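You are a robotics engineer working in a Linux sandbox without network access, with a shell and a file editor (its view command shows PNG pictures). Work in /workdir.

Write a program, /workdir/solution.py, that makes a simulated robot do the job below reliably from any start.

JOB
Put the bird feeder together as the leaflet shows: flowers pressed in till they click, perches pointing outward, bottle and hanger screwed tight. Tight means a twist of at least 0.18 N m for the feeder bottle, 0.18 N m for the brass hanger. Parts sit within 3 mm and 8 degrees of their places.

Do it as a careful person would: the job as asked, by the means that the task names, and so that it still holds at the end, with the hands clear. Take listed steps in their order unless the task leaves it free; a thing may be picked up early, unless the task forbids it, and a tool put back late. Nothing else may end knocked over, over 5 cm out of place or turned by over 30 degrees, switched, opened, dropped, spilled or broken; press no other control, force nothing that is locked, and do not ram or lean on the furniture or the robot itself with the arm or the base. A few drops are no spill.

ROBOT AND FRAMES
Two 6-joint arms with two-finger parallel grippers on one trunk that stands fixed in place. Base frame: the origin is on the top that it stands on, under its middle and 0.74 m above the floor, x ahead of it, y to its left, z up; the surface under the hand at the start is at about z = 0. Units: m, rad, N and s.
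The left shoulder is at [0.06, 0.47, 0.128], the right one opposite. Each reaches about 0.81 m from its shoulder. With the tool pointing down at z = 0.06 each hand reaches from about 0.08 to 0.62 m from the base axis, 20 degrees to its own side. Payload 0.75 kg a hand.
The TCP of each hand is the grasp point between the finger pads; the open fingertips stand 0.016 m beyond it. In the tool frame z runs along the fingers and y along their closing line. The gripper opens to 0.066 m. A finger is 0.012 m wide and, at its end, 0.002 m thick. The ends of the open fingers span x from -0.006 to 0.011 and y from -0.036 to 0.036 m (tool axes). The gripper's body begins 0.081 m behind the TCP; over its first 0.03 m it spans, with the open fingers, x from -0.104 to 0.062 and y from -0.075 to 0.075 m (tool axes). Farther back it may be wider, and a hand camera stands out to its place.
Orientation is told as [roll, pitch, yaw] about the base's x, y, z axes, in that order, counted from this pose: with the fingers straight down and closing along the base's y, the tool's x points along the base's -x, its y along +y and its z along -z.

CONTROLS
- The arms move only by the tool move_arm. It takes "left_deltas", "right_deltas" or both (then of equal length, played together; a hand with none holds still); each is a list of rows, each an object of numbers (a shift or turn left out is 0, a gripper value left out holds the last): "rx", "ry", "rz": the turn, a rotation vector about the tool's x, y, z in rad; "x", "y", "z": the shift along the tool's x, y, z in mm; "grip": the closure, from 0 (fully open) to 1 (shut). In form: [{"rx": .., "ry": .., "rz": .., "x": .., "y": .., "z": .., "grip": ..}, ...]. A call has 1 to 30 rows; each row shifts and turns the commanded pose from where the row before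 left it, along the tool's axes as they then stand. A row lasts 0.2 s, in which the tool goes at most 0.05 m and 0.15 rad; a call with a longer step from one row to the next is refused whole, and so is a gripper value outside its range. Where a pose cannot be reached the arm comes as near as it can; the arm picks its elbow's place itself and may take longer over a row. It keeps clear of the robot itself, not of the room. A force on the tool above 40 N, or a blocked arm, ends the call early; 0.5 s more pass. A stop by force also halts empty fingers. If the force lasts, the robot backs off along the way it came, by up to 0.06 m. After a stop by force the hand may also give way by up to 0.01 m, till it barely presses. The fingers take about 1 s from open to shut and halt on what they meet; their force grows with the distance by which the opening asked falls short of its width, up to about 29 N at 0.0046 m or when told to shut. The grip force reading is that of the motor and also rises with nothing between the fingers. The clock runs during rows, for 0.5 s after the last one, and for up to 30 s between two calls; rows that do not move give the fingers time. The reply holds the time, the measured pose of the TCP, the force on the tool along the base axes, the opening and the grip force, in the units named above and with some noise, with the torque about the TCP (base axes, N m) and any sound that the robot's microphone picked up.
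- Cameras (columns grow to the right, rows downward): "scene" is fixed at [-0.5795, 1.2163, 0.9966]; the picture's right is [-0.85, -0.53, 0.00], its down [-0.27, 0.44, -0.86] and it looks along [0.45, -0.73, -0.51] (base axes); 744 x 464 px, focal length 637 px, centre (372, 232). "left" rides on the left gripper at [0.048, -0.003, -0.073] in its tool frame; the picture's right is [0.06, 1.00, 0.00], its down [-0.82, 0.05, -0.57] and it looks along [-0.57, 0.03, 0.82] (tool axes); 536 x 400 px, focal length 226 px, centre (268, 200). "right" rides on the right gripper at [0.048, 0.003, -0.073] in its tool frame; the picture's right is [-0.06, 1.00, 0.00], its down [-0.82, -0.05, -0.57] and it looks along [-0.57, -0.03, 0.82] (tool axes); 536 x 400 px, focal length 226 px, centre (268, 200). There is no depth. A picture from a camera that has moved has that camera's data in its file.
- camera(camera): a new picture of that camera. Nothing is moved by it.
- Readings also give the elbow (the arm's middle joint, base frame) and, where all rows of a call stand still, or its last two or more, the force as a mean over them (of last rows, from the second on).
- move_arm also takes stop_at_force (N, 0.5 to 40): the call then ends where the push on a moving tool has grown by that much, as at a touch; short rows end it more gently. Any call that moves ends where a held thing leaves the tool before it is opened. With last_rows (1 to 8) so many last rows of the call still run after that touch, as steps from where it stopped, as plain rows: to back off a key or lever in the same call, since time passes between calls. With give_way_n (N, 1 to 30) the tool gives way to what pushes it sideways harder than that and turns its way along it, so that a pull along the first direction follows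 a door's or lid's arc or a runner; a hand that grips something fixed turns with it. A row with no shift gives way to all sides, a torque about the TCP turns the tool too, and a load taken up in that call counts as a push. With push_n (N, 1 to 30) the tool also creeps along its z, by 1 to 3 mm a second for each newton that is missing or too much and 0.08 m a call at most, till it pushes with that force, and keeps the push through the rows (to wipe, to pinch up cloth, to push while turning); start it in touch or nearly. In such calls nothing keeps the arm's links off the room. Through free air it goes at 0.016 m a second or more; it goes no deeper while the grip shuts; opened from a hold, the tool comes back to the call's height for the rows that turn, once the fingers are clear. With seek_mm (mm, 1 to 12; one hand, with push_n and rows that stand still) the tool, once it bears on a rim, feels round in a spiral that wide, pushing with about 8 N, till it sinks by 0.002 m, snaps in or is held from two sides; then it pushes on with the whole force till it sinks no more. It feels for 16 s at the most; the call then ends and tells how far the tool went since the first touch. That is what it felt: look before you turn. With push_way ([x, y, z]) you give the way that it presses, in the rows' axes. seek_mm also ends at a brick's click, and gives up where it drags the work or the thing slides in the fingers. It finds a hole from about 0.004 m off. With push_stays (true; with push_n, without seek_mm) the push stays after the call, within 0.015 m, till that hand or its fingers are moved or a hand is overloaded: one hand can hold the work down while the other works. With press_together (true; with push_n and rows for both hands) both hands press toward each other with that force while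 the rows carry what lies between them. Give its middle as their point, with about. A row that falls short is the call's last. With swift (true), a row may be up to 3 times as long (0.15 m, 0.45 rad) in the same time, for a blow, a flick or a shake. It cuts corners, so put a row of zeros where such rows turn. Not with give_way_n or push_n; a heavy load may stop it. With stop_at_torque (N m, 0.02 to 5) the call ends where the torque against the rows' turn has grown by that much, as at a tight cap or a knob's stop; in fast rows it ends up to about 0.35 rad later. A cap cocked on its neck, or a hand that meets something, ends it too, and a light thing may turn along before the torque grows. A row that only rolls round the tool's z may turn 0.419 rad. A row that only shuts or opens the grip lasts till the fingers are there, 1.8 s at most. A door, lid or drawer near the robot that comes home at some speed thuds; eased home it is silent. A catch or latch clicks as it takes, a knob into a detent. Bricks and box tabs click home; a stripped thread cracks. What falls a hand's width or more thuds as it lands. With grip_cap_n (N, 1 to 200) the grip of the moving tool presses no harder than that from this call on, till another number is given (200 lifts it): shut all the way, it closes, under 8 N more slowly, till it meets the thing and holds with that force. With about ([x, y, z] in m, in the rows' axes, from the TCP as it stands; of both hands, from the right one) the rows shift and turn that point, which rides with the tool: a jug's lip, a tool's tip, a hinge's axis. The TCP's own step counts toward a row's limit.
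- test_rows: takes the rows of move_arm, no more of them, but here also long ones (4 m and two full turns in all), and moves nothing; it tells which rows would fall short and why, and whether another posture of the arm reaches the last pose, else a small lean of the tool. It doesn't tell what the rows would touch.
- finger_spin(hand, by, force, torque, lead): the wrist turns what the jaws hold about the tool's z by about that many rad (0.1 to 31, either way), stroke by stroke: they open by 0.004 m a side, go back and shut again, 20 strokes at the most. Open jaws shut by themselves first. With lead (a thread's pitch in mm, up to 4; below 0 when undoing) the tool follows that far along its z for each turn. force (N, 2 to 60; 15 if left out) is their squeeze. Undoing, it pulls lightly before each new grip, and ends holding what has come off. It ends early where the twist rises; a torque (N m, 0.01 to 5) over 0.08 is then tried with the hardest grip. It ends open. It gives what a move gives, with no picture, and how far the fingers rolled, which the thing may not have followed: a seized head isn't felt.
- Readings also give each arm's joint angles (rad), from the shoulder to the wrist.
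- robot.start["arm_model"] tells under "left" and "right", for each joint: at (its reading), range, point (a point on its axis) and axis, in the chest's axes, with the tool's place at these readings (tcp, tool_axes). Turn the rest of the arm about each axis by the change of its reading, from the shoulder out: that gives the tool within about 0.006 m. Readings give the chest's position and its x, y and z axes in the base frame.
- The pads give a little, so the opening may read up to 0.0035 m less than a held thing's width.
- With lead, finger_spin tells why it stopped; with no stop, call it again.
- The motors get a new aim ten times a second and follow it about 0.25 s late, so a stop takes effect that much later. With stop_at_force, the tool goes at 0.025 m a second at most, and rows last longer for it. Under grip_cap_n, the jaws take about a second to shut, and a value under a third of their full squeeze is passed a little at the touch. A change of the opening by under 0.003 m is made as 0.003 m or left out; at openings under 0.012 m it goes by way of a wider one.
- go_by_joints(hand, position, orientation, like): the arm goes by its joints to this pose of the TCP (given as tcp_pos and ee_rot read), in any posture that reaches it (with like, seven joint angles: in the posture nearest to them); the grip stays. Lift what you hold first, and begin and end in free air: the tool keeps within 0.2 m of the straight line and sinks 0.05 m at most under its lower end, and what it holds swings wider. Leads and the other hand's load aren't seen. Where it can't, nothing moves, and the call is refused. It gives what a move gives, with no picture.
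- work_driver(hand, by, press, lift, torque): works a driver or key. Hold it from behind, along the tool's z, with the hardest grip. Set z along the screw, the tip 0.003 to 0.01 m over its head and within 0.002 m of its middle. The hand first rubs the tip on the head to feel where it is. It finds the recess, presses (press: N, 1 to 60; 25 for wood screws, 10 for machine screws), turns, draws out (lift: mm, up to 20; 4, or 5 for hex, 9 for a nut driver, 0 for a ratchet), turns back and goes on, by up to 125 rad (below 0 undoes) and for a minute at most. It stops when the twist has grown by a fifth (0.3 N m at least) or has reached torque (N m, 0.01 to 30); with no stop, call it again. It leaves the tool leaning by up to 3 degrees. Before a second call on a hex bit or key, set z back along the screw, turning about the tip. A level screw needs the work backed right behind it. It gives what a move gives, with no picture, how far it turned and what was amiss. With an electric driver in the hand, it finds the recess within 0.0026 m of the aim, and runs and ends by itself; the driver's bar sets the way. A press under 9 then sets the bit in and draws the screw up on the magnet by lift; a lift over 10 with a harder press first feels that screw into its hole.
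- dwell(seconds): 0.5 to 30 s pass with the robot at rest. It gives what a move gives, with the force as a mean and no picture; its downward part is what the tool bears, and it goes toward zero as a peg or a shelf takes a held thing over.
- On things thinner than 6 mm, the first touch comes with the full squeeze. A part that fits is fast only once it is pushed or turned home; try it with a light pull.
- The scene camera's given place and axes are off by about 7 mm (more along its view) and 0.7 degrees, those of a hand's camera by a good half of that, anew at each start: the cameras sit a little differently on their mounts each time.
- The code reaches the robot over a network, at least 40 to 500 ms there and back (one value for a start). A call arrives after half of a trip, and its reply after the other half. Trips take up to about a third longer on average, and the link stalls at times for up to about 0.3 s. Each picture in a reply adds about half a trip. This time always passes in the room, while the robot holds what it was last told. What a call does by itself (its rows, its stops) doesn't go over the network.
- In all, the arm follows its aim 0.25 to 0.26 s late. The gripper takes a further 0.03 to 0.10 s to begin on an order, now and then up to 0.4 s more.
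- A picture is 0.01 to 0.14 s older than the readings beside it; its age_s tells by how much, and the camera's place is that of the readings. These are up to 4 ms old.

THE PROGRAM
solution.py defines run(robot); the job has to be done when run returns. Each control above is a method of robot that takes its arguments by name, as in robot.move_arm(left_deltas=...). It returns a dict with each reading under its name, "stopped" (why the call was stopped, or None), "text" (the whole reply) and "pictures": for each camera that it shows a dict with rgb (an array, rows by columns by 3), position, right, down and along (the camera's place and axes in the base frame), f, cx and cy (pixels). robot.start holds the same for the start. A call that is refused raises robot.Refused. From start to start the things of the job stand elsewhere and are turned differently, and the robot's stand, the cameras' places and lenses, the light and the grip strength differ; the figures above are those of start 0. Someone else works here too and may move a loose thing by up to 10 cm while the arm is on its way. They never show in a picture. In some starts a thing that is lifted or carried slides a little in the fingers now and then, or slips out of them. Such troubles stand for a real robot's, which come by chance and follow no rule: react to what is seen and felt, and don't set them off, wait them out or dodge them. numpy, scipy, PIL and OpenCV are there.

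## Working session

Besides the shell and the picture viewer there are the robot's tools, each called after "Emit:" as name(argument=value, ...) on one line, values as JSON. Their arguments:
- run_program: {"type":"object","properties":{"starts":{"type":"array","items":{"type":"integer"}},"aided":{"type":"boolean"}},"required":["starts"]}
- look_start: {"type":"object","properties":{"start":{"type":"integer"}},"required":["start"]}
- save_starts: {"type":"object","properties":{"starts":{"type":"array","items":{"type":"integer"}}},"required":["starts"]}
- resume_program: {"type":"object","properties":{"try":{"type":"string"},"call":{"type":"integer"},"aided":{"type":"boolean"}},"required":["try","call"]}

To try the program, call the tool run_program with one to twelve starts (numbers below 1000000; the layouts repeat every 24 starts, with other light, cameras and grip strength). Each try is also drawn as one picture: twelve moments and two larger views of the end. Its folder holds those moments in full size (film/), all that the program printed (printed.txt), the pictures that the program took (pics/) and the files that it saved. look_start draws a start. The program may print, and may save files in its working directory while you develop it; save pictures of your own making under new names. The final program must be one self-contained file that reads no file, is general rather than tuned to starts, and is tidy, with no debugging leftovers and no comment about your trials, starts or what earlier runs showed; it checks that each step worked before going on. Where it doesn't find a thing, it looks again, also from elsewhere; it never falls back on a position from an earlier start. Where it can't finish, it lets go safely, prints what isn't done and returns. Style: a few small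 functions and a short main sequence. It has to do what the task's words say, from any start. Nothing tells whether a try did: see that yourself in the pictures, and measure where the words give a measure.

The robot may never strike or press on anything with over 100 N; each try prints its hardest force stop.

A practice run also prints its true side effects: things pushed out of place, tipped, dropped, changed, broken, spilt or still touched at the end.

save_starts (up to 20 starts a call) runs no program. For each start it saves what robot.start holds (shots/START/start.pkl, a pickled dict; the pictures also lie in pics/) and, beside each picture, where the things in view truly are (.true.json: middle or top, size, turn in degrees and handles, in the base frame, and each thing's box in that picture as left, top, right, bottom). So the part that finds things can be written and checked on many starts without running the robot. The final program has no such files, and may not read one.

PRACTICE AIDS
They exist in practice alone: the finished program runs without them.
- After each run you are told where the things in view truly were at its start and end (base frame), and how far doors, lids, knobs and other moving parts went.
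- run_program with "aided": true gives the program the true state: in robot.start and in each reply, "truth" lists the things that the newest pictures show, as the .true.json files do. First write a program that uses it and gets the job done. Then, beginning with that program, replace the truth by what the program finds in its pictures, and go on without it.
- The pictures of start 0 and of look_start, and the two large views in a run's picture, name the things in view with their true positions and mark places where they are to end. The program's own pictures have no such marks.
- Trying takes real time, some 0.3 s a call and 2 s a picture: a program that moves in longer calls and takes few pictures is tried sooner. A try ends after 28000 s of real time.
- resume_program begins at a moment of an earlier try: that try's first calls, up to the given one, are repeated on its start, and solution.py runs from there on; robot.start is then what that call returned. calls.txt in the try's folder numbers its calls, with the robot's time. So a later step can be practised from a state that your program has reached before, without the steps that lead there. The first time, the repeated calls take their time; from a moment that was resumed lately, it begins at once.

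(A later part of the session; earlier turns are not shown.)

Emit:
run_program(starts=[144,145,146,147,148,149,150,151,152,153,154,155])

```text
start 144: the program ran to its end; ended at 1395 s after 828 calls; force stops 0; side effects: none; picture: runs/034_start144/film.png
truly, at the start (base frame, m): feeder dish middle [0.391, -0.032, 0.022], turned 87.0 degrees; black perch middle [0.173, -0.101, 0.008], turned -60.0 degrees; black perch middle [0.284, -0.468, 0.008], turned -101.0 degrees; black perch middle [0.074, -0.261, 0.008], turned 134.0 degrees; black perch middle [0.497, -0.359, 0.008], turned -51.0 degrees; white seal middle [0.378, 0.235, 0.005], turned -176.0 degrees; green ant moat middle [0.401, 0.117, 0.011], turned 24.0 degrees; yellow flower middle [0.218, 0.056, 0.013], turned 154.0 degrees; yellow flower middle [0.251, -0.002, 0.013], turned 140.0 degrees; yellow flower middle [0.324, 0.301, 0.013], turned 66.0 degrees; yellow flower middle [0.263, 0.15, 0.013], turned -31.0 degrees; feeder bottle middle [0.41, 0.36, 0.029], turned 89.0 degrees; brass hanger middle [0.494, -0.239, 0.009], turned -93.0 degrees; perch holder middle [0.33, -0.235, 0.009], turned -90.0 degrees; flower holder middle [0.207, 0.198, 0.008], turned -68.0 degrees; leaflet middle [0.698, 0.086, 0.133], turned -77.0 degrees
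truly, at the end (base frame, m): feeder dish middle [0.233, -0.01, 0.022], turned -79.0 degrees; black perch middle [0.251, -0.103, 0.025], turned -79.0 degrees; black perch middle [0.326, 0.009, 0.025], turned 11.0 degrees; black perch middle [0.14, -0.028, 0.025], turned -169.0 degrees; black perch middle [0.214, 0.083, 0.025], turned 104.0 degrees; white seal middle [0.233, -0.01, 0.028], turned 150.0 degrees; green ant moat middle [0.233, -0.009, 0.169], turned 112.0 degrees; yellow flower middle [0.184, -0.019, 0.039], turned -91.0 degrees; yellow flower middle [0.282, 0.0, 0.039], turned -163.0 degrees; yellow flower middle [0.223, 0.039, 0.039], turned 4.0 degrees; yellow flower middle [0.243, -0.059, 0.039], turned 85.0 degrees; feeder bottle middle [0.233, -0.01, 0.111], turned -110.0 degrees; brass hanger middle [0.233, -0.01, 0.203], turned -122.0 degrees; perch holder middle [0.33, -0.235, 0.009], turned -90.0 degrees; flower holder middle [0.207, 0.198, 0.008], turned -68.0 degrees
Flower 1 of 4 is on.
Flower 2 of 4 is on.
Flower 3 of 4 is on.
Flower 4 of 4 is on.
Perch 1 of 4 is on.
Perch 2 of 4 is on.
Perch 3 of 4 is on.
Perch 4 of 4 is on.
Seal 1 of 1 is on.
Bottle 1 of 1 is on.
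The bottle is tight, at a twist of 0.33 N m.
Moat 1 of 1 is on.
Hanger 1 of 1 is on.
The hanger is tight, at a twist of 0.27 N m.
The feeder is put together.
calls 828 pics 140 t 1395.0 cpu 144 MB 315

start 145: the program ran to its end; ended at 1374 s after 789 calls; force stops 0; side effects: none; picture: runs/034_start145/film.png
truly, at the start (base frame, m): feeder dish middle [0.365, 0.001, 0.022], turned -76.0 degrees; black perch middle [0.392, -0.51, 0.008], turned -162.0 degrees; black perch middle [0.393, -0.36, 0.008], turned -83.0 degrees; black perch middle [0.477, -0.228, 0.008], turned -57.0 degrees; black perch middle [0.497, -0.317, 0.008], turned -106.0 degrees; white seal middle [0.384, 0.366, 0.005], turned 18.0 degrees; green ant moat middle [0.178, 0.328, 0.011], turned 19.0 degrees; yellow flower middle [0.195, 0.043, 0.013], turned -156.0 degrees; yellow flower middle [0.183, 0.1, 0.013], turned -51.0 degrees; yellow flower middle [0.149, -0.024, 0.013], turned 24.0 degrees; yellow flower middle [0.357, 0.156, 0.013], turned -129.0 degrees; feeder bottle middle [0.472, 0.249, 0.029], turned 142.0 degrees; brass hanger middle [0.22, -0.4, 0.009], turned -49.0 degrees; flower holder middle [0.28, 0.21, 0.008], turned -90.0 degrees; perch holder middle [0.33, -0.235, 0.009], turned -90.0 degrees; leaflet middle [0.715, 0.035, 0.133], turned -89.0 degrees
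truly, at the end (base frame, m): feeder dish middle [0.246, -0.031, 0.022], turned -159.0 degrees; black perch middle [0.335, 0.003, 0.025], turned 21.0 degrees; black perch middle [0.212, 0.058, 0.025], turned 111.0 degrees; black perch middle [0.157, -0.064, 0.025], turned -159.0 degrees; black perch middle [0.28, -0.12, 0.025], turned -69.0 degrees; white seal middle [0.246, -0.031, 0.028], turned -47.0 degrees; green ant moat middle [0.246, -0.032, 0.169], turned -142.0 degrees; yellow flower middle [0.199, -0.048, 0.039], turned -36.0 degrees; yellow flower middle [0.228, 0.016, 0.039], turned -31.0 degrees; yellow flower middle [0.264, -0.077, 0.039], turned -3.0 degrees; yellow flower middle [0.293, -0.013, 0.039], turned 0.0 degrees; feeder bottle middle [0.246, -0.031, 0.111], turned -156.0 degrees; brass hanger middle [0.246, -0.031, 0.203], turned -7.0 degrees; perch holder middle [0.33, -0.235, 0.009], turned -90.0 degrees; flower holder middle [0.28, 0.21, 0.008], turned -90.0 degrees
Flower 1 of 4 is on.
Flower 2 of 4 is on.
Flower 3 of 4 is on.
Flower 4 of 4 is on.
Perch 1 of 4 is on.
Perch 2 of 4 is on.
Perch 3 of 4 is on.
Perch 4 of 4 is on.
Seal 1 of 1 is on.
Bottle 1 of 1 is on.
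The bottle is tight, at a twist of 0.41 N m.
Moat 1 of 1 is on.
Hanger 1 of 1 is on.
The hanger is tight, at a twist of 0.26 N m.
The feeder is put together.
calls 789 pics 135 t 1374.1 cpu 132 MB 303

start 146: the program ran to its end; ended at 1363 s after 673 calls; force stops 0; side effects: none; picture: runs/034_start146/film.png
truly, at the start (base frame, m): feeder dish middle [0.221, 0.004, 0.022], turned 85.0 degrees; black perch middle [0.298, -0.396, 0.008], turned -59.0 degrees; black perch middle [0.117, -0.167, 0.008], turned 13.0 degrees; black perch middle [0.526, -0.152, 0.008], turned -142.0 degrees; black perch middle [0.501, 0.021, 0.008], turned 111.0 degrees; white seal middle [0.091, 0.259, 0.005], turned -61.0 degrees; green ant moat middle [0.488, 0.373, 0.011], turned 59.0 degrees; yellow flower middle [0.375, -0.005, 0.013], turned -73.0 degrees; yellow flower middle [0.429, 0.234, 0.013], turned 138.0 degrees; yellow flower middle [0.239, 0.403, 0.013], turned 44.0 degrees; yellow flower middle [0.372, 0.044, 0.013], turned -95.0 degrees; feeder bottle middle [0.488, 0.13, 0.029], turned -12.0 degrees; brass hanger middle [0.205, -0.334, 0.009], turned -3.0 degrees; perch holder middle [0.33, -0.235, 0.009], turned -90.0 degrees; flower holder middle [0.28, 0.21, 0.008], turned -90.0 degrees; leaflet middle [0.718, 0.037, 0.133], turned -86.0 degrees
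truly, at the end (base frame, m): feeder dish middle [0.229, -0.013, 0.022], turned -143.0 degrees; black perch middle [0.286, -0.089, 0.025], turned -53.0 degrees; black perch middle [0.172, 0.063, 0.025], turned 127.0 degrees; black perch middle [0.153, -0.07, 0.025], turned -143.0 degrees; black perch middle [0.305, 0.044, 0.025], turned 39.0 degrees; white seal middle [0.229, -0.012, 0.028], turned -55.0 degrees; green ant moat middle [0.23, -0.014, 0.169], turned -144.0 degrees; yellow flower middle [0.259, -0.053, 0.039], turned 86.0 degrees; yellow flower middle [0.2, 0.027, 0.039], turned 100.0 degrees; yellow flower middle [0.189, -0.043, 0.039], turned 110.0 degrees; yellow flower middle [0.269, 0.017, 0.039], turned 121.0 degrees; feeder bottle middle [0.229, -0.013, 0.111], turned -21.0 degrees; brass hanger middle [0.229, -0.013, 0.203], turned -123.0 degrees; perch holder middle [0.33, -0.235, 0.009], turned -90.0 degrees; flower holder middle [0.28, 0.21, 0.008], turned -90.0 degrees
Flower 1 of 4 is on.
Flower 2 of 4 is on.
Flower 3 of 4 is on.
Flower 4 of 4 is on.
Perch 1 of 4 is on.
Perch 2 of 4 is on.
Perch 3 of 4 is on.
Perch 4 of 4 is on.
Seal 1 of 1 is on.
Bottle 1 of 1 is on.
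The bottle is tight, at a twist of 0.50 N m.
Moat 1 of 1 is on.
Hanger 1 of 1 is on.
The hanger is tight, at a twist of 0.33 N m.
The feeder is put together.
calls 673 pics 109 t 1362.7 cpu 105 MB 267

start 147: the program ran to its end; ended at 1366 s after 738 calls; force stops 0; side effects: none; picture: runs/034_start147/film.png
truly, at the start (base frame, m): feeder dish middle [0.159, -0.135, 0.022], turned 12.0 degrees; black perch middle [0.53, -0.232, 0.008], turned 113.0 degrees; black perch middle [0.452, -0.559, 0.008], turned -111.0 degrees; black perch middle [0.182, -0.372, 0.008], turned 131.0 degrees; black perch middle [0.382, -0.026, 0.008], turned -35.0 degrees; white seal middle [0.547, 0.047, 0.005], turned 96.0 degrees; green ant moat middle [0.392, 0.285, 0.011], turned -11.0 degrees; yellow flower middle [0.314, -0.093, 0.013], turned 11.0 degrees; yellow flower middle [0.502, 0.292, 0.013], turned 77.0 degrees; yellow flower middle [0.443, 0.073, 0.013], turned 126.0 degrees; yellow flower middle [0.225, 0.198, 0.013], turned 164.0 degrees; feeder bottle middle [0.257, 0.319, 0.029], turned 105.0 degrees; brass hanger middle [0.134, -0.291, 0.009], turned -163.0 degrees; perch holder middle [0.33, -0.335, 0.009], turned -90.0 degrees
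truly, at the end (base frame, m): feeder dish middle [0.234, -0.066, 0.022], turned 5.0 degrees; black perch middle [0.244, -0.161, 0.025], turned -81.0 degrees; black perch middle [0.139, -0.076, 0.025], turned -172.0 degrees; black perch middle [0.224, 0.028, 0.025], turned 96.0 degrees; black perch middle [0.328, -0.057, 0.025], turned 6.0 degrees; white seal middle [0.234, -0.066, 0.028], turned -175.0 degrees; green ant moat middle [0.234, -0.067, 0.169], turned 98.0 degrees; yellow flower middle [0.238, -0.116, 0.039], turned -14.0 degrees; yellow flower middle [0.284, -0.062, 0.039], turned 144.0 degrees; yellow flower middle [0.229, -0.016, 0.039], turned 129.0 degrees; yellow flower middle [0.184, -0.071, 0.039], turned -88.0 degrees; feeder bottle middle [0.234, -0.066, 0.111], turned 109.0 degrees; brass hanger middle [0.234, -0.066, 0.203], turned 12.0 degrees; perch holder middle [0.33, -0.335, 0.009], turned -90.0 degrees
Flower 1 of 4 is on.
Flower 2 of 4 is on.
Flower 3 of 4 is on.
Flower 4 of 4 is on.
Perch 1 of 4 is on.
Perch 2 of 4 is on.
Perch 3 of 4 is on.
Perch 4 of 4 is on.
Seal 1 of 1 is on.
Bottle 1 of 1 is on.
The bottle is tight, at a twist of 0.47 N m.
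Moat 1 of 1 is on.
Hanger 1 of 1 is on.
The hanger is tight, at a twist of 0.27 N m.
The feeder is put together.
calls 738 pics 119 t 1365.7 cpu 112 MB 280

start 148: the program ran to its end; ended at 1104 s after 563 calls; force stops 0; side effects: none; picture: runs/034_start148/film.png
truly, at the start (base frame, m): feeder dish middle [0.308, -0.006, 0.022], turned -20.0 degrees; black perch middle [0.442, -0.406, 0.008], turned 131.0 degrees; black perch middle [0.486, -0.184, 0.008], turned -87.0 degrees; black perch middle [0.14, -0.278, 0.023], turned 37.0 degrees; black perch middle [0.343, -0.337, 0.015], turned -179.0 degrees; white seal middle [0.191, 0.234, 0.005], turned -76.0 degrees; green ant moat middle [0.079, 0.281, 0.011], turned -44.0 degrees; yellow flower middle [0.435, 0.194, 0.013], turned 156.0 degrees; yellow flower middle [0.474, 0.148, 0.013], turned 33.0 degrees; yellow flower middle [0.468, 0.239, 0.013], turned 49.0 degrees; feeder bottle middle [0.259, 0.447, 0.029], turned 41.0 degrees; brass hanger middle [0.203, -0.434, 0.009], turned 11.0 degrees; perch holder middle [0.247, -0.254, 0.009], turned -66.0 degrees; flower holder middle [0.359, 0.264, 0.008], turned -114.0 degrees; leaflet middle [0.712, 0.075, 0.133], turned -98.0 degrees
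truly, at the end (base frame, m): feeder dish middle [0.222, -0.013, 0.022], turned 143.0 degrees; black perch middle [0.165, -0.089, 0.025], turned -127.0 degrees; black perch middle [0.145, 0.044, 0.025], turned 143.0 degrees; black perch middle [0.3, -0.062, 0.019], turned -6.0 degrees; black perch middle [0.277, 0.063, 0.025], turned 56.0 degrees; white seal middle [0.191, 0.234, 0.005], turned -76.0 degrees; green ant moat middle [0.079, 0.281, 0.011], turned -44.0 degrees; yellow flower middle [0.181, 0.018, 0.039], turned 19.0 degrees; yellow flower middle [0.192, -0.053, 0.039], turned -5.0 degrees; yellow flower middle [0.262, -0.043, 0.039], turned 147.0 degrees; yellow flower middle [0.251, 0.027, 0.039], turned 156.0 degrees; feeder bottle middle [0.259, 0.447, 0.029], turned 41.0 degrees; brass hanger middle [0.203, -0.434, 0.009], turned 11.0 degrees; flower holder middle [0.359, 0.264, 0.008], turned -114.0 degrees; perch holder middle [0.247, -0.254, 0.009], turned -66.0 degrees
Flower 1 of 4 is on.
Flower 2 of 4 is on.
Flower 3 of 4 is on.
Flower 4 of 4 is on.
Perch 1 of 4 is on.
Perch 2 of 4 is on.
Perch 3 of 4 is on.
Perch 4 of 4 is on.
Setback: a perch did not stay in its place
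Stopped: no perch is to be found. Not done: fitting 1 x perch, fitting 1 x seal, fitting 1 x bottle, fitting 1 x moat, fitting 1 x hanger.
calls 563 pics 154 t 1103.7 cpu 155 MB 324

start 149: the program ran to its end; ended at 1266 s after 715 calls; force stops 0; side effects: none; picture: runs/034_start149/film.png
truly, at the start (base frame, m): feeder dish middle [0.452, 0.1, 0.022], turned 158.0 degrees; black perch middle [0.545, -0.245, 0.008], turned -61.0 degrees; black perch middle [0.456, -0.081, 0.008], turned 166.0 degrees; black perch middle [0.19, -0.318, 0.008], turned -138.0 degrees; white seal middle [0.411, 0.33, 0.005], turned -112.0 degrees; green ant moat middle [0.223, 0.52, 0.011], turned 120.0 degrees; yellow flower middle [0.523, 0.282, 0.013], turned -33.0 degrees; yellow flower middle [0.269, 0.131, 0.013], turned -159.0 degrees; yellow flower middle [0.181, 0.351, 0.013], turned 87.0 degrees; feeder bottle middle [0.466, 0.489, 0.029], turned -35.0 degrees; brass hanger middle [0.322, -0.386, 0.009], turned 11.0 degrees; perch holder middle [0.306, -0.142, 0.009], turned -95.0 degrees; flower holder middle [0.28, 0.31, 0.008], turned -90.0 degrees; leaflet middle [0.706, 0.113, 0.133], turned -89.0 degrees
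truly, at the end (base frame, m): feeder dish middle [0.222, 0.052, 0.022], turned -147.0 degrees; black perch middle [0.17, 0.132, 0.025], turned 123.0 degrees; black perch middle [0.301, 0.104, 0.025], turned 35.0 degrees; black perch middle [0.274, -0.027, 0.025], turned -57.0 degrees; black perch middle [0.143, 0.0, 0.025], turned -147.0 degrees; white seal middle [0.221, 0.053, 0.028], turned 146.0 degrees; green ant moat middle [0.223, 0.052, 0.169], turned -115.0 degrees; yellow flower middle [0.18, 0.025, 0.039], turned 16.0 degrees; yellow flower middle [0.195, 0.094, 0.039], turned 24.0 degrees; yellow flower middle [0.249, 0.01, 0.039], turned -157.0 degrees; yellow flower middle [0.264, 0.079, 0.039], turned 43.0 degrees; feeder bottle middle [0.222, 0.052, 0.111], turned 118.0 degrees; brass hanger middle [0.222, 0.052, 0.203], turned -85.0 degrees; flower holder middle [0.28, 0.31, 0.008], turned -90.0 degrees; perch holder middle [0.306, -0.142, 0.009], turned -95.0 degrees
Flower 1 of 4 is on.
Flower 2 of 4 is on.
Flower 3 of 4 is on.
Flower 4 of 4 is on.
Perch 1 of 4 is on.
Perch 2 of 4 is on.
Perch 3 of 4 is on.
Perch 4 of 4 is on.
Seal 1 of 1 is on.
Bottle 1 of 1 is on.
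The bottle is tight, at a twist of 0.61 N m.
Moat 1 of 1 is on.
Hanger 1 of 1 is on.
The hanger is tight, at a twist of 0.29 N m.
The feeder is put together.
calls 715 pics 120 t 1265.8 cpu 124 MB 280

start 150: the program ran to its end; ended at 1378 s after 725 calls; force stops 1, the hardest at 40 N; side effects: none; picture: runs/034_start150/film.png
truly, at the start (base frame, m): feeder dish middle [0.21, 0.002, 0.022], turned 61.0 degrees; black perch middle [0.218, -0.268, 0.008], turned -170.0 degrees; black perch middle [0.393, -0.032, 0.008], turned -39.0 degrees; black perch middle [0.472, -0.46, 0.008], turned -90.0 degrees; black perch middle [0.475, -0.161, 0.008], turned 96.0 degrees; white seal middle [0.345, 0.392, 0.005], turned -45.0 degrees; green ant moat middle [0.253, 0.417, 0.011], turned 105.0 degrees; yellow flower middle [0.478, 0.082, 0.013], turned 135.0 degrees; yellow flower middle [0.366, 0.096, 0.013], turned -73.0 degrees; yellow flower middle [0.4, 0.204, 0.013], turned 8.0 degrees; yellow flower middle [0.194, 0.323, 0.013], turned -178.0 degrees; feeder bottle middle [0.547, 0.366, 0.029], turned -151.0 degrees; brass hanger middle [0.141, -0.188, 0.009], turned 105.0 degrees; flower holder middle [0.287, 0.232, 0.008], turned -91.0 degrees; perch holder middle [0.333, -0.248, 0.009], turned -85.0 degrees; leaflet middle [0.685, -0.013, 0.133], turned -84.0 degrees
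truly, at the end (base frame, m): feeder dish middle [0.229, -0.023, 0.022], turned -12.0 degrees; black perch middle [0.209, -0.117, 0.025], turned -102.0 degrees; black perch middle [0.136, -0.005, 0.025], turned 171.0 degrees; black perch middle [0.249, 0.07, 0.025], turned 78.0 degrees; black perch middle [0.322, -0.043, 0.025], turned -12.0 degrees; white seal middle [0.229, -0.023, 0.028], turned -26.0 degrees; green ant moat middle [0.229, -0.024, 0.169], turned -159.0 degrees; yellow flower middle [0.278, -0.034, 0.039], turned 108.0 degrees; yellow flower middle [0.218, -0.072, 0.039], turned 4.0 degrees; yellow flower middle [0.239, 0.025, 0.039], turned -83.0 degrees; yellow flower middle [0.18, -0.013, 0.039], turned -71.0 degrees; feeder bottle middle [0.229, -0.023, 0.111], turned 154.0 degrees; brass hanger middle [0.229, -0.023, 0.203], turned -121.0 degrees; perch holder middle [0.333, -0.248, 0.009], turned -85.0 degrees; flower holder middle [0.287, 0.232, 0.008], turned -91.0 degrees
Flower 1 of 4 is on.
Flower 2 of 4 is on.
Flower 3 of 4 is on.
Flower 4 of 4 is on.
Perch 1 of 4 is on.
Perch 2 of 4 is on.
Perch 3 of 4 is on.
Perch 4 of 4 is on.
Seal 1 of 1 is on.
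Setback: the bottle is not where it was
Bottle 1 of 1 is on.
The bottle is tight, at a twist of 0.48 N m.
Moat 1 of 1 is on.
Hanger 1 of 1 is on.
The hanger is tight, at a twist of 0.27 N m.
The feeder is put together.
calls 725 pics 118 t 1378.3 cpu 123 MB 277

start 151: the program ran to its end; ended at 1496 s after 771 calls; force stops 0; side effects: none; picture: runs/034_start151/film.png
truly, at the start (base frame, m): feeder dish middle [0.38, -0.055, 0.022], turned 102.0 degrees; black perch middle [0.163, 0.013, 0.008], turned 102.0 degrees; black perch middle [0.161, -0.344, 0.008], turned -46.0 degrees; black perch middle [0.38, -0.45, 0.008], turned -117.0 degrees; white seal middle [0.518, 0.35, 0.005], turned 140.0 degrees; green ant moat middle [0.334, 0.338, 0.011], turned 68.0 degrees; yellow flower middle [0.167, 0.151, 0.013], turned -170.0 degrees; yellow flower middle [0.217, 0.38, 0.013], turned -47.0 degrees; yellow flower middle [0.216, 0.286, 0.013], turned 26.0 degrees; yellow flower middle [0.376, 0.254, 0.013], turned 23.0 degrees; feeder bottle middle [0.414, 0.152, 0.029], turned 142.0 degrees; brass hanger middle [0.511, -0.253, 0.009], turned 153.0 degrees; perch holder middle [0.33, -0.285, 0.009], turned -90.0 degrees; flower holder middle [0.28, 0.16, 0.008], turned -90.0 degrees; leaflet middle [0.649, 0.021, 0.133], turned -79.0 degrees
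truly, at the end (base frame, m): feeder dish middle [0.229, -0.023, 0.022], turned -76.0 degrees; black perch middle [0.252, -0.115, 0.025], turned -76.0 degrees; black perch middle [0.137, -0.045, 0.025], turned -166.0 degrees; black perch middle [0.322, 0.0, 0.025], turned 14.0 degrees; black perch middle [0.206, 0.07, 0.025], turned 104.0 degrees; white seal middle [0.229, -0.023, 0.028], turned 127.0 degrees; green ant moat middle [0.23, -0.022, 0.169], turned 175.0 degrees; yellow flower middle [0.278, -0.011, 0.039], turned 41.0 degrees; yellow flower middle [0.217, 0.026, 0.039], turned -108.0 degrees; yellow flower middle [0.181, -0.034, 0.039], turned 131.0 degrees; yellow flower middle [0.241, -0.071, 0.039], turned -43.0 degrees; feeder bottle middle [0.229, -0.023, 0.111], turned -179.0 degrees; brass hanger middle [0.229, -0.023, 0.203], turned 11.0 degrees; perch holder middle [0.33, -0.285, 0.009], turned -90.0 degrees; flower holder middle [0.28, 0.16, 0.008], turned -90.0 degrees
Flower 1 of 4 is on.
Flower 2 of 4 is on.
Flower 3 of 4 is on.
Flower 4 of 4 is on.
Perch 1 of 4 is on.
Perch 2 of 4 is on.
Perch 3 of 4 is on.
Perch 4 of 4 is on.
Seal 1 of 1 is on.
Bottle 1 of 1 is on.
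The bottle is tight, at a twist of 0.55 N m.
Moat 1 of 1 is on.
Hanger 1 of 1 is on.
The hanger is tight, at a twist of 0.31 N m.
The feeder is put together.
calls 771 pics 128 t 1496.2 cpu 131 MB 302

start 152: the program ran to its end; ended at 1383 s after 770 calls; force stops 0; side effects: none; picture: runs/034_start152/film.png
truly, at the start (base frame, m): feeder dish middle [0.193, -0.07, 0.022], turned 84.0 degrees; black perch middle [0.064, -0.303, 0.008], turned 108.0 degrees; black perch middle [0.17, -0.311, 0.023], turned -42.0 degrees; black perch middle [0.374, -0.441, 0.008], turned 33.0 degrees; black perch middle [0.361, -0.074, 0.008], turned 78.0 degrees; white seal middle [0.384, -0.002, 0.005], turned 32.0 degrees; green ant moat middle [0.437, 0.274, 0.011], turned -155.0 degrees; yellow flower middle [0.155, 0.275, 0.013], turned -78.0 degrees; yellow flower middle [0.371, 0.172, 0.013], turned -177.0 degrees; yellow flower middle [0.053, 0.085, 0.013], turned -93.0 degrees; yellow flower middle [0.368, 0.113, 0.013], turned -107.0 degrees; feeder bottle middle [0.041, 0.279, 0.029], turned 85.0 degrees; brass hanger middle [0.538, -0.197, 0.009], turned -128.0 degrees; flower holder middle [0.23, 0.16, 0.008], turned -90.0 degrees; leaflet middle [0.624, 0.074, 0.133], turned -88.0 degrees; perch holder middle [0.274, -0.282, 0.009], turned -90.0 degrees
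truly, at the end (base frame, m): feeder dish middle [0.219, -0.022, 0.022], turned 83.0 degrees; black perch middle [0.124, -0.011, 0.025], turned 173.0 degrees; black perch middle [0.207, -0.117, 0.025], turned -97.0 degrees; black perch middle [0.231, 0.072, 0.025], turned 83.0 degrees; black perch middle [0.313, -0.034, 0.025], turned -7.0 degrees; white seal middle [0.218, -0.023, 0.028], turned -48.0 degrees; green ant moat middle [0.219, -0.023, 0.169], turned -13.0 degrees; yellow flower middle [0.225, 0.027, 0.039], turned -96.0 degrees; yellow flower middle [0.268, -0.029, 0.039], turned -60.0 degrees; yellow flower middle [0.169, -0.016, 0.039], turned -84.0 degrees; yellow flower middle [0.212, -0.072, 0.039], turned 68.0 degrees; feeder bottle middle [0.219, -0.022, 0.111], turned -109.0 degrees; brass hanger middle [0.219, -0.022, 0.203], turned -168.0 degrees; perch holder middle [0.274, -0.282, 0.009], turned -90.0 degrees; flower holder middle [0.23, 0.16, 0.008], turned -90.0 degrees
Flower 1 of 4 is on.
Flower 2 of 4 is on.
Flower 3 of 4 is on.
Flower 4 of 4 is on.
Perch 1 of 4 is on.
Perch 2 of 4 is on.
Perch 3 of 4 is on.
Perch 4 of 4 is on.
Seal 1 of 1 is on.
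Bottle 1 of 1 is on.
The bottle is tight, at a twist of 0.52 N m.
Moat 1 of 1 is on.
Hanger 1 of 1 is on.
The hanger is tight, at a twist of 0.37 N m.
The feeder is put together.
calls 770 pics 127 t 1382.9 cpu 127 MB 302

start 153: the program ran to its end; ended at 1186 s after 710 calls; force stops 0; side effects: none; picture: runs/034_start153/film.png
truly, at the start (base frame, m): feeder dish middle [0.445, 0.11, 0.022], turned -179.0 degrees; black perch middle [0.396, -0.087, 0.017], turned -165.0 degrees; black perch middle [0.163, -0.031, 0.008], turned -24.0 degrees; black perch middle [0.547, -0.169, 0.008], turned 179.0 degrees; black perch middle [0.278, -0.29, 0.008], turned 25.0 degrees; white seal middle [0.571, 0.337, 0.005], turned 70.0 degrees; green ant moat middle [0.286, 0.375, 0.011], turned -14.0 degrees; yellow flower middle [0.504, 0.305, 0.013], turned -57.0 degrees; yellow flower middle [0.164, 0.047, 0.013], turned 37.0 degrees; yellow flower middle [0.414, 0.252, 0.013], turned 157.0 degrees; yellow flower middle [0.266, 0.023, 0.013], turned -179.0 degrees; feeder bottle middle [0.066, 0.246, 0.029], turned 62.0 degrees; brass hanger middle [0.191, -0.206, 0.009], turned 10.0 degrees; perch holder middle [0.315, -0.11, 0.009], turned -96.0 degrees; flower holder middle [0.28, 0.26, 0.008], turned -90.0 degrees; leaflet middle [0.737, 0.02, 0.133], turned -91.0 degrees
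truly, at the end (base frame, m): feeder dish middle [0.302, 0.098, 0.022], turned -73.0 degrees; black perch middle [0.211, 0.07, 0.025], turned -162.0 degrees; black perch middle [0.274, 0.188, 0.025], turned 108.0 degrees; black perch middle [0.392, 0.126, 0.025], turned 20.0 degrees; black perch middle [0.33, 0.007, 0.025], turned -73.0 degrees; white seal middle [0.302, 0.097, 0.028], turned 41.0 degrees; green ant moat middle [0.302, 0.098, 0.169], turned 105.0 degrees; yellow flower middle [0.316, 0.05, 0.039], turned 32.0 degrees; yellow flower middle [0.254, 0.083, 0.039], turned 39.0 degrees; yellow flower middle [0.35, 0.112, 0.039], turned 128.0 degrees; yellow flower middle [0.287, 0.145, 0.039], turned 141.0 degrees; feeder bottle middle [0.302, 0.098, 0.111], turned 66.0 degrees; brass hanger middle [0.302, 0.098, 0.203], turned -68.0 degrees; flower holder middle [0.28, 0.26, 0.008], turned -90.0 degrees
Flower 1 of 4 is on.
Flower 2 of 4 is on.
Flower 3 of 4 is on.
Flower 4 of 4 is on.
Perch 1 of 4 is on.
Perch 2 of 4 is on.
Perch 3 of 4 is on.
Perch 4 of 4 is on.
Seal 1 of 1 is on.
Bottle 1 of 1 is on.
The bottle is tight, at a twist of 0.59 N m.
Moat 1 of 1 is on.
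Hanger 1 of 1 is on.
The hanger is tight, at a twist of 0.32 N m.
The feeder is put together.
calls 710 pics 116 t 1186.1 cpu 126 MB 288

start 154: the program ran to its end; ended at 1329 s after 736 calls; force stops 0; side effects: none; picture: runs/034_start154/film.png
truly, at the start (base frame, m): feeder dish middle [0.317, -0.055, 0.022], turned -80.0 degrees; black perch middle [0.13, -0.268, 0.008], turned -98.0 degrees; black perch middle [0.495, -0.17, 0.008], turned 37.0 degrees; black perch middle [0.493, -0.28, 0.008], turned -10.0 degrees; black perch middle [0.489, -0.35, 0.008], turned -176.0 degrees; white seal middle [0.486, 0.065, 0.005], turned -138.0 degrees; green ant moat middle [0.318, 0.406, 0.011], turned -52.0 degrees; yellow flower middle [0.081, 0.212, 0.013], turned 35.0 degrees; yellow flower middle [0.103, 0.074, 0.013], turned -39.0 degrees; yellow flower middle [0.336, 0.311, 0.013], turned 106.0 degrees; yellow flower middle [0.385, 0.274, 0.013], turned 105.0 degrees; feeder bottle middle [0.489, 0.362, 0.029], turned -3.0 degrees; brass hanger middle [0.266, -0.426, 0.009], turned 9.0 degrees; flower holder middle [0.28, 0.16, 0.008], turned -90.0 degrees; perch holder middle [0.33, -0.285, 0.009], turned -90.0 degrees; leaflet middle [0.687, -0.1, 0.133], turned -98.0 degrees
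truly, at the end (base frame, m): feeder dish middle [0.216, -0.015, 0.022], turned -80.0 degrees; black perch middle [0.122, -0.032, 0.025], turned -169.0 degrees; black perch middle [0.199, 0.078, 0.025], turned 100.0 degrees; black perch middle [0.233, -0.109, 0.025], turned -80.0 degrees; black perch middle [0.309, 0.002, 0.025], turned 12.0 degrees; white seal middle [0.216, -0.015, 0.028], turned 145.0 degrees; green ant moat middle [0.216, -0.016, 0.169], turned 34.0 degrees; yellow flower middle [0.167, -0.024, 0.039], turned 179.0 degrees; yellow flower middle [0.207, 0.034, 0.039], turned -76.0 degrees; yellow flower middle [0.265, -0.006, 0.039], turned -92.0 degrees; yellow flower middle [0.225, -0.064, 0.039], turned -170.0 degrees; feeder bottle middle [0.216, -0.015, 0.111], turned -151.0 degrees; brass hanger middle [0.216, -0.015, 0.203], turned 18.0 degrees; perch holder middle [0.33, -0.285, 0.009], turned -90.0 degrees; flower holder middle [0.28, 0.16, 0.008], turned -90.0 degrees
Flower 1 of 4 is on.
Flower 2 of 4 is on.
Flower 3 of 4 is on.
Flower 4 of 4 is on.
Perch 1 of 4 is on.
Perch 2 of 4 is on.
Perch 3 of 4 is on.
Perch 4 of 4 is on.
Seal 1 of 1 is on.
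Bottle 1 of 1 is on.
The bottle is tight, at a twist of 0.53 N m.
Moat 1 of 1 is on.
Hanger 1 of 1 is on.
The hanger is tight, at a twist of 0.30 N m.
The feeder is put together.
calls 736 pics 125 t 1328.6 cpu 127 MB 284

start 155: the program ran to its end; ended at 1434 s after 737 calls; force stops 0; side effects: none; picture: runs/034_start155/film.png
truly, at the start (base frame, m): feeder dish middle [0.405, 0.062, 0.022], turned -5.0 degrees; black perch middle [0.162, -0.284, 0.008], turned -91.0 degrees; black perch middle [0.17, -0.375, 0.008], turned -154.0 degrees; black perch middle [0.462, -0.147, 0.008], turned -103.0 degrees; black perch middle [0.314, -0.278, 0.008], turned 0.0 degrees; white seal middle [0.407, 0.574, 0.005], turned 107.0 degrees; green ant moat middle [0.201, 0.52, 0.011], turned 178.0 degrees; yellow flower middle [0.405, 0.48, 0.013], turned -173.0 degrees; yellow flower middle [0.278, 0.408, 0.013], turned 138.0 degrees; yellow flower middle [0.484, 0.334, 0.013], turned -77.0 degrees; yellow flower middle [0.119, 0.336, 0.013], turned 75.0 degrees; feeder bottle middle [0.488, 0.25, 0.029], turned 173.0 degrees; brass hanger middle [0.157, -0.201, 0.009], turned -45.0 degrees; flower holder middle [0.28, 0.31, 0.008], turned -90.0 degrees; perch holder middle [0.33, -0.135, 0.009], turned -90.0 degrees; leaflet middle [0.72, 0.128, 0.133], turned -97.0 degrees
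truly, at the end (base frame, m): feeder dish middle [0.202, 0.046, 0.022], turned 107.0 degrees; black perch middle [0.176, 0.137, 0.025], turned 105.0 degrees; black perch middle [0.293, 0.073, 0.025], turned 17.0 degrees; black perch middle [0.111, 0.019, 0.025], turned -163.0 degrees; black perch middle [0.23, -0.045, 0.025], turned -73.0 degrees; white seal middle [0.202, 0.046, 0.028], turned 17.0 degrees; green ant moat middle [0.203, 0.046, 0.169], turned -121.0 degrees; yellow flower middle [0.25, 0.06, 0.039], turned 98.0 degrees; yellow flower middle [0.154, 0.031, 0.039], turned 66.0 degrees; yellow flower middle [0.217, -0.002, 0.039], turned 4.0 degrees; yellow flower middle [0.188, 0.094, 0.039], turned 45.0 degrees; feeder bottle middle [0.202, 0.046, 0.111], turned 124.0 degrees; brass hanger middle [0.202, 0.046, 0.203], turned -124.0 degrees; flower holder middle [0.28, 0.31, 0.008], turned -90.0 degrees; perch holder middle [0.33, -0.135, 0.009], turned -90.0 degrees
Flower 1 of 4 is on.
Flower 2 of 4 is on.
Flower 3 of 4 is on.
Flower 4 of 4 is on.
Perch 1 of 4 is on.
Perch 2 of 4 is on.
Perch 3 of 4 is on.
Perch 4 of 4 is on.
Seal 1 of 1 is on.
Bottle 1 of 1 is on.
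The bottle is tight, at a twist of 0.54 N m.
Moat 1 of 1 is on.
Hanger 1 of 1 is on.
The hanger is tight, at a twist of 0.27 N m.
The feeder is put together.
calls 737 pics 119 t 1433.7 cpu 120 MB 290
```

```bash
cd /workdir; cat runs/034_start148/out.txt | tail -120; ls runs/034_start148
```

```text
#140 bear 14 [-2.22 -0.72  2.44] [-3.2, 3.9, 12.0]
#141    TEXT move_arm heard: snap
#141 bear 19 [-0.07 -0.41 -0.86] [5.6, -10.1, 20.3]
#145 in place flower [-0.12 -0.02  0.45] [-0.09  0.01  0.17] 0.63 51 colour 0.91 dish 0.78
#145 CHECKPOINT flower2 145
#153 plan flower [514.34 175.    12.83] 180 left tilts 50 45 None [483.77 194.22  12.53]
#160 pick flower left miss [ 0.84 -0.16 -0.28] q 0.72 open 0.0263 33.0
#160 close 0 0
#163 held flower [2.02 0.04 7.32] [-0.02 -0.16  1.26] q 0.47 36 36 open 0.0263
#165 put [-2.72  0.77 -1.42] [5.0, -4.5, -1.2]
#170 plan flower [483.41 192.72  10.02] 56 left tilts 41 15 1 [187.73  14.    26.82]
#177 pick flower left miss [-1.3  -0.45 -0.03] q 0.66 open 0.0263 33.0
#177 close 0 0
#181 held flower [ 0.47 -0.56 -0.71] [ 0.01 -0.04 -0.32] q 0.61 49 49 open 0.0263
#181 dish [-0.07 -0.16 -0.1 ] [0.4  0.24 0.14] 0.74 319
#184 lined [-0.53 -0.48  0.36]
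#193 lower [ 1.44 -0.51  4.22] [0.0, 1.0, 15.7] 0
#194 bear 14 [-1.23 -0.11  3.12] [-0.9, 3.5, 11.3]
#195 bear 19 [-2.7  -0.23  1.23] [2.7, -7.4, 18.5]
#196    TEXT move_arm heard: snap
#196 bear 24 [-3.15 -0.28  0.41] [2.4, -5.7, 23.5]
#200 in place flower [-1.06 -0.04  0.46] [-0.12 -1.36  0.09] 0.64 50 colour 0.93 dish 0.73
#200 CHECKPOINT flower3 200
#204 plan flower [476.58 147.94  12.85] 0 left tilts 15 15 0 [205.64 -54.29  26.14]
#211 pick flower left miss [-0.04  0.51  0.39] q 0.64 open 0.0265 32.7
#211 close 0 0
#214 held flower [ 0.1  -0.19 -0.11] [0.01 0.03 0.14] q 0.56 40 40 open 0.0265
#214 dish [0.03 0.23 0.54] [-0.41 -0.12 -0.14] 0.79 224
#215 lined [0.55 0.05 0.17]
#224 lower [-0.9  -0.26  4.8 ] [0.4, 0.9, 14.7] 0
#225 bear 14 [-1.06  0.01  2.65] [-2.0, 2.9, 11.7]
#226    TEXT move_arm heard: snap
#226 bear 19 [ 1.52 -0.26 -0.96] [2.1, -7.2, 17.3]
#230 in place flower [0.47 0.01 0.53] [-0.13  0.34 -0.06] 0.63 52 colour 0.89 dish 0.71
#230 CHECKPOINT perch0 230
#235 plan perch [ 142.43 -278.11   22.5 ] 90 right tilts 20 20 None [ 127.64 -297.3     7.7 ]
#241 pick perch right miss [-0.6  -0.95 -1.11] q 0.82 open 0.0046 33.2
#241 close 6 0
#244 held perch [0.65 0.24 0.2 ] [-0.17 -0.07 -0.86] q 0.73 52 52 open 0.0046
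#246 put [0.07 0.99 0.64] [-1.5, -6.7, 0.8]
#254 plan perch [ 115.4  -287.24   22.19] 90 right tilts 45 45 1 [300.82 -51.46  10.63]
#262 pick perch right miss [ 0.84  0.42 -0.67] q 0.9 open 0.0148 32.5
#262 close 0 0
#265 held perch [0.05 0.01 0.03] [-0.   -0.02 -0.92] q 0.84 91 91 open 0.0148
#265 dish [-0.3  -0.16  0.2 ] [ 0.02  0.   -0.22] 0.53 274
#271 lined [ 0.21 -0.36 -1.19]
#279 lower [-0.14 -0.09  0.55] [-2.5, -3.3, 6.0] 0
#281 held perch [ 0.03 -0.02  0.  ] [-0.02 -0.03  0.14] q 0.78 86 86 open 0.0148
#281 over [-0.15 -0.2   0.67] [-0.03 -0.64  0.31]
#284 in place perch [0.05 0.31 0.12] [ 0.04  0.27 -0.16] 0.68 86 colour 0.81 dish 0.62
#284 CHECKPOINT perch1 284
#289 plan perch [ 490.98 -185.64    7.3 ] 25 right tilts 25 0 2 [161.15  29.25  10.92]
#296 pick perch right miss [ 0.47  0.39 -0.17] q 0.81 open 0.0148 32.9
#296 close 0 0
#300 held perch [0.77 0.31 0.38] [-0.32  3.44 -0.18] q 0.62 43 50 open 0.0148
#300 dish [-0.86 -0.27 -0.38] [ 0.89  0.15 -1.27] 0.56 124
#301 lined [-0.52 -0.33 -0.45]
#311 lower [ 1.12 -0.81  2.24] [0.4, 5.1, 11.5] 0
#313 held perch [ 0.08 -0.01 -0.09] [-0.04  0.02 -0.03] q 0.61 49 49 open 0.0148
#313 over [-1.97  0.97  1.48] [-0.64  0.45  4.11]
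#316 in place perch [-0.49  1.7   1.35] [ 0.32 -0.53  3.87] 0.7 81 colour 0.53 dish 0.6
#316 CHECKPOINT perch2 316
#322 plan perch [ 444.07 -406.96    8.89] 27 right tilts 42 15 0 [179.45 -77.41  10.35]
#328 pick perch right miss [ 0.76 -0.51 -1.02] q 0.75 open 0.0148 33.5
#328 close 0 0
#331 held perch [0.3  0.23 0.58] [-0.01 -0.21  0.12] q 0.72 64 64 open 0.0148
#331 dish [ 0.8  -0.28  0.67] [-0.15 -0.7   1.  ] 0.71 221
#332 lined [-0.31  0.5   0.81]
#339 lower [-1.23  0.95  9.22] [-1.7, -0.6, 17.1] 0
#342 lower [-0.75  2.54  0.34] [1.2, 0.1, 7.2] 0.004
#344 held perch [ 0.25  0.02 -0.19] [ 0.01 -0.18  0.16] q 0.74 68 68 open 0.0148
#344 over [0.2  0.2  0.46] [ 0.24 -0.28 -1.35]
#347 in place perch [ 0.6   0.12 -3.29] [ 0.78  2.49 -0.56] 0.71 83 colour 0.8 dish 0.73
#347 CHECKPOINT perch3 347
#352 plan perch [ 345.66 -338.19   15.57] 90 right tilts 48 51 None [  90.2  -186.97    1.49]
#361 pick perch right miss [-0.08  0.89 -1.  ] q 0.68 open 0.0148 33.4
#361 close 0 0
#365 held perch [-1.07  0.2   0.37] [ 0.34 -0.47  0.78] q 0.64 84 84 open 0.0148
#367 put [ 1.15 -0.85  0.65] [0.3, -2.6, 4.0]
#375 plan perch [ 101.12 -167.81    8.45] 26 left tilts 26 1 0 [271.97  53.91   9.99]
#382 pick perch left miss [ 0.16 -0.81  1.11] q 0.78 open 0.0148 33.0
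#382 close 0 0
#385 held perch [ 0.12 -0.12 -0.19] [-0.03 -0.25 -0.38] q 0.64 48 48 open 0.0148
#385 dish [ 1.19  0.78 -0.09] [-0.24  0.75  0.2 ] 0.68 176
#386 lined [ 0.49 -0.32 -0.21]
#392 lower [-0.46 -0.97 10.56] [1.7, -4.5, 13.6] 0
#395 lower [-1.03 -2.6   0.16] [2.7, -6.3, 11.1] 0.004
#397 held perch [ 0.14 -0.09 -0.07] [-0.04 -0.2   0.12] q 0.67 49 49 open 0.0148
#397 over [-0.37  1.07 -0.01] [ 0.28 -0.14  3.41]
#400 in place perch [-0.26 -0.18  0.15] [ 0.49 -0.33  2.25] 0.68 75 colour 0.68 dish 0.68
#404 in place perch [0.45 0.8  0.82] [-0.67  0.02 -0.49] 0.06 6 colour 0.3 dish 0.68
#406 in place perch [ 0.88  1.53 -0.7 ] [-0.76  0.72 -0.34] 0.05 5 colour 0.3 dish 0.66
#409 in place perch [0.53 1.83 0.92] [-1.23  0.45  1.33] 0.07 7 colour 0.29 dish 0.61
#411 in place perch [0.86 0.68 0.51] [-0.15  0.49  2.29] 0.1 10 colour 0.33 dish 0.72
#413 in place perch [0.49 0.67 1.27] [-0.31  0.21  0.68] 0.05 5 colour 0.29 dish 0.74
#415 in place perch [-0.52  0.07  0.39] [-0.07 -0.4   0.85] 0.06 7 colour 0.35 dish 0.69
#415 SETBACK a perch did not stay in its place
#419 in place perch [-0.08 -0.18 -1.3 ] [0.13 0.5  0.24] 0.58 48 colour 0.52 dish 0.72
#419 in place perch [ 0. -0.  0.] [ 0. -0. -0.] 0.0 0 colour 0 dish 0.72
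#421 in place perch [ 0.73  0.23 -2.76] [-0.46  0.92 -0.02] 0.81 84 colour 0.79 dish 0.66
#421 in place perch [-0.25 -0.15 -0.01] [ 0.1  -0.01  2.39] 0.73 84 colour 0.74 dish 0.73
#421 CHECKPOINT perch3 421
#561 TROUBLE no perch is to be found Traceback (most recent call last):
  File "solution.py", line 1973, in run
    assemble(world)
    ~~~~~~~~^^^^^^^
  File "solution.py", line 1938, in assemble
    persist(world, mount, kind)
    ~~~~~~~^^^^^^^^^^^^^^^^^^^^
  File "solution.py", line 1923, in persist
    return step(world, *args)
  File "solution.py", line 1881, in mount
    arm, seat = fetch(world, kind)
                ~~~~~^^^^^^^^^^^^^
  File "solution.py", line 1867, in fetch
    part = find(world, kind)
  File "solution.py", line 1248, in find
    raise Trouble(f"no {kind.name} is to be found")
<run_path>.Trouble: no perch is to be found

calls.txt
ck_flower0.pkl
ck_flower1.pkl
ck_flower2.pkl
ck_flower3.pkl
ck_perch0.pkl
ck_perch1.pkl
ck_perch2.pkl
ck_perch3.pkl
film
film.png
fits.pkl
out.txt
pics
printed.txt
rec.pkl
solution.py
```

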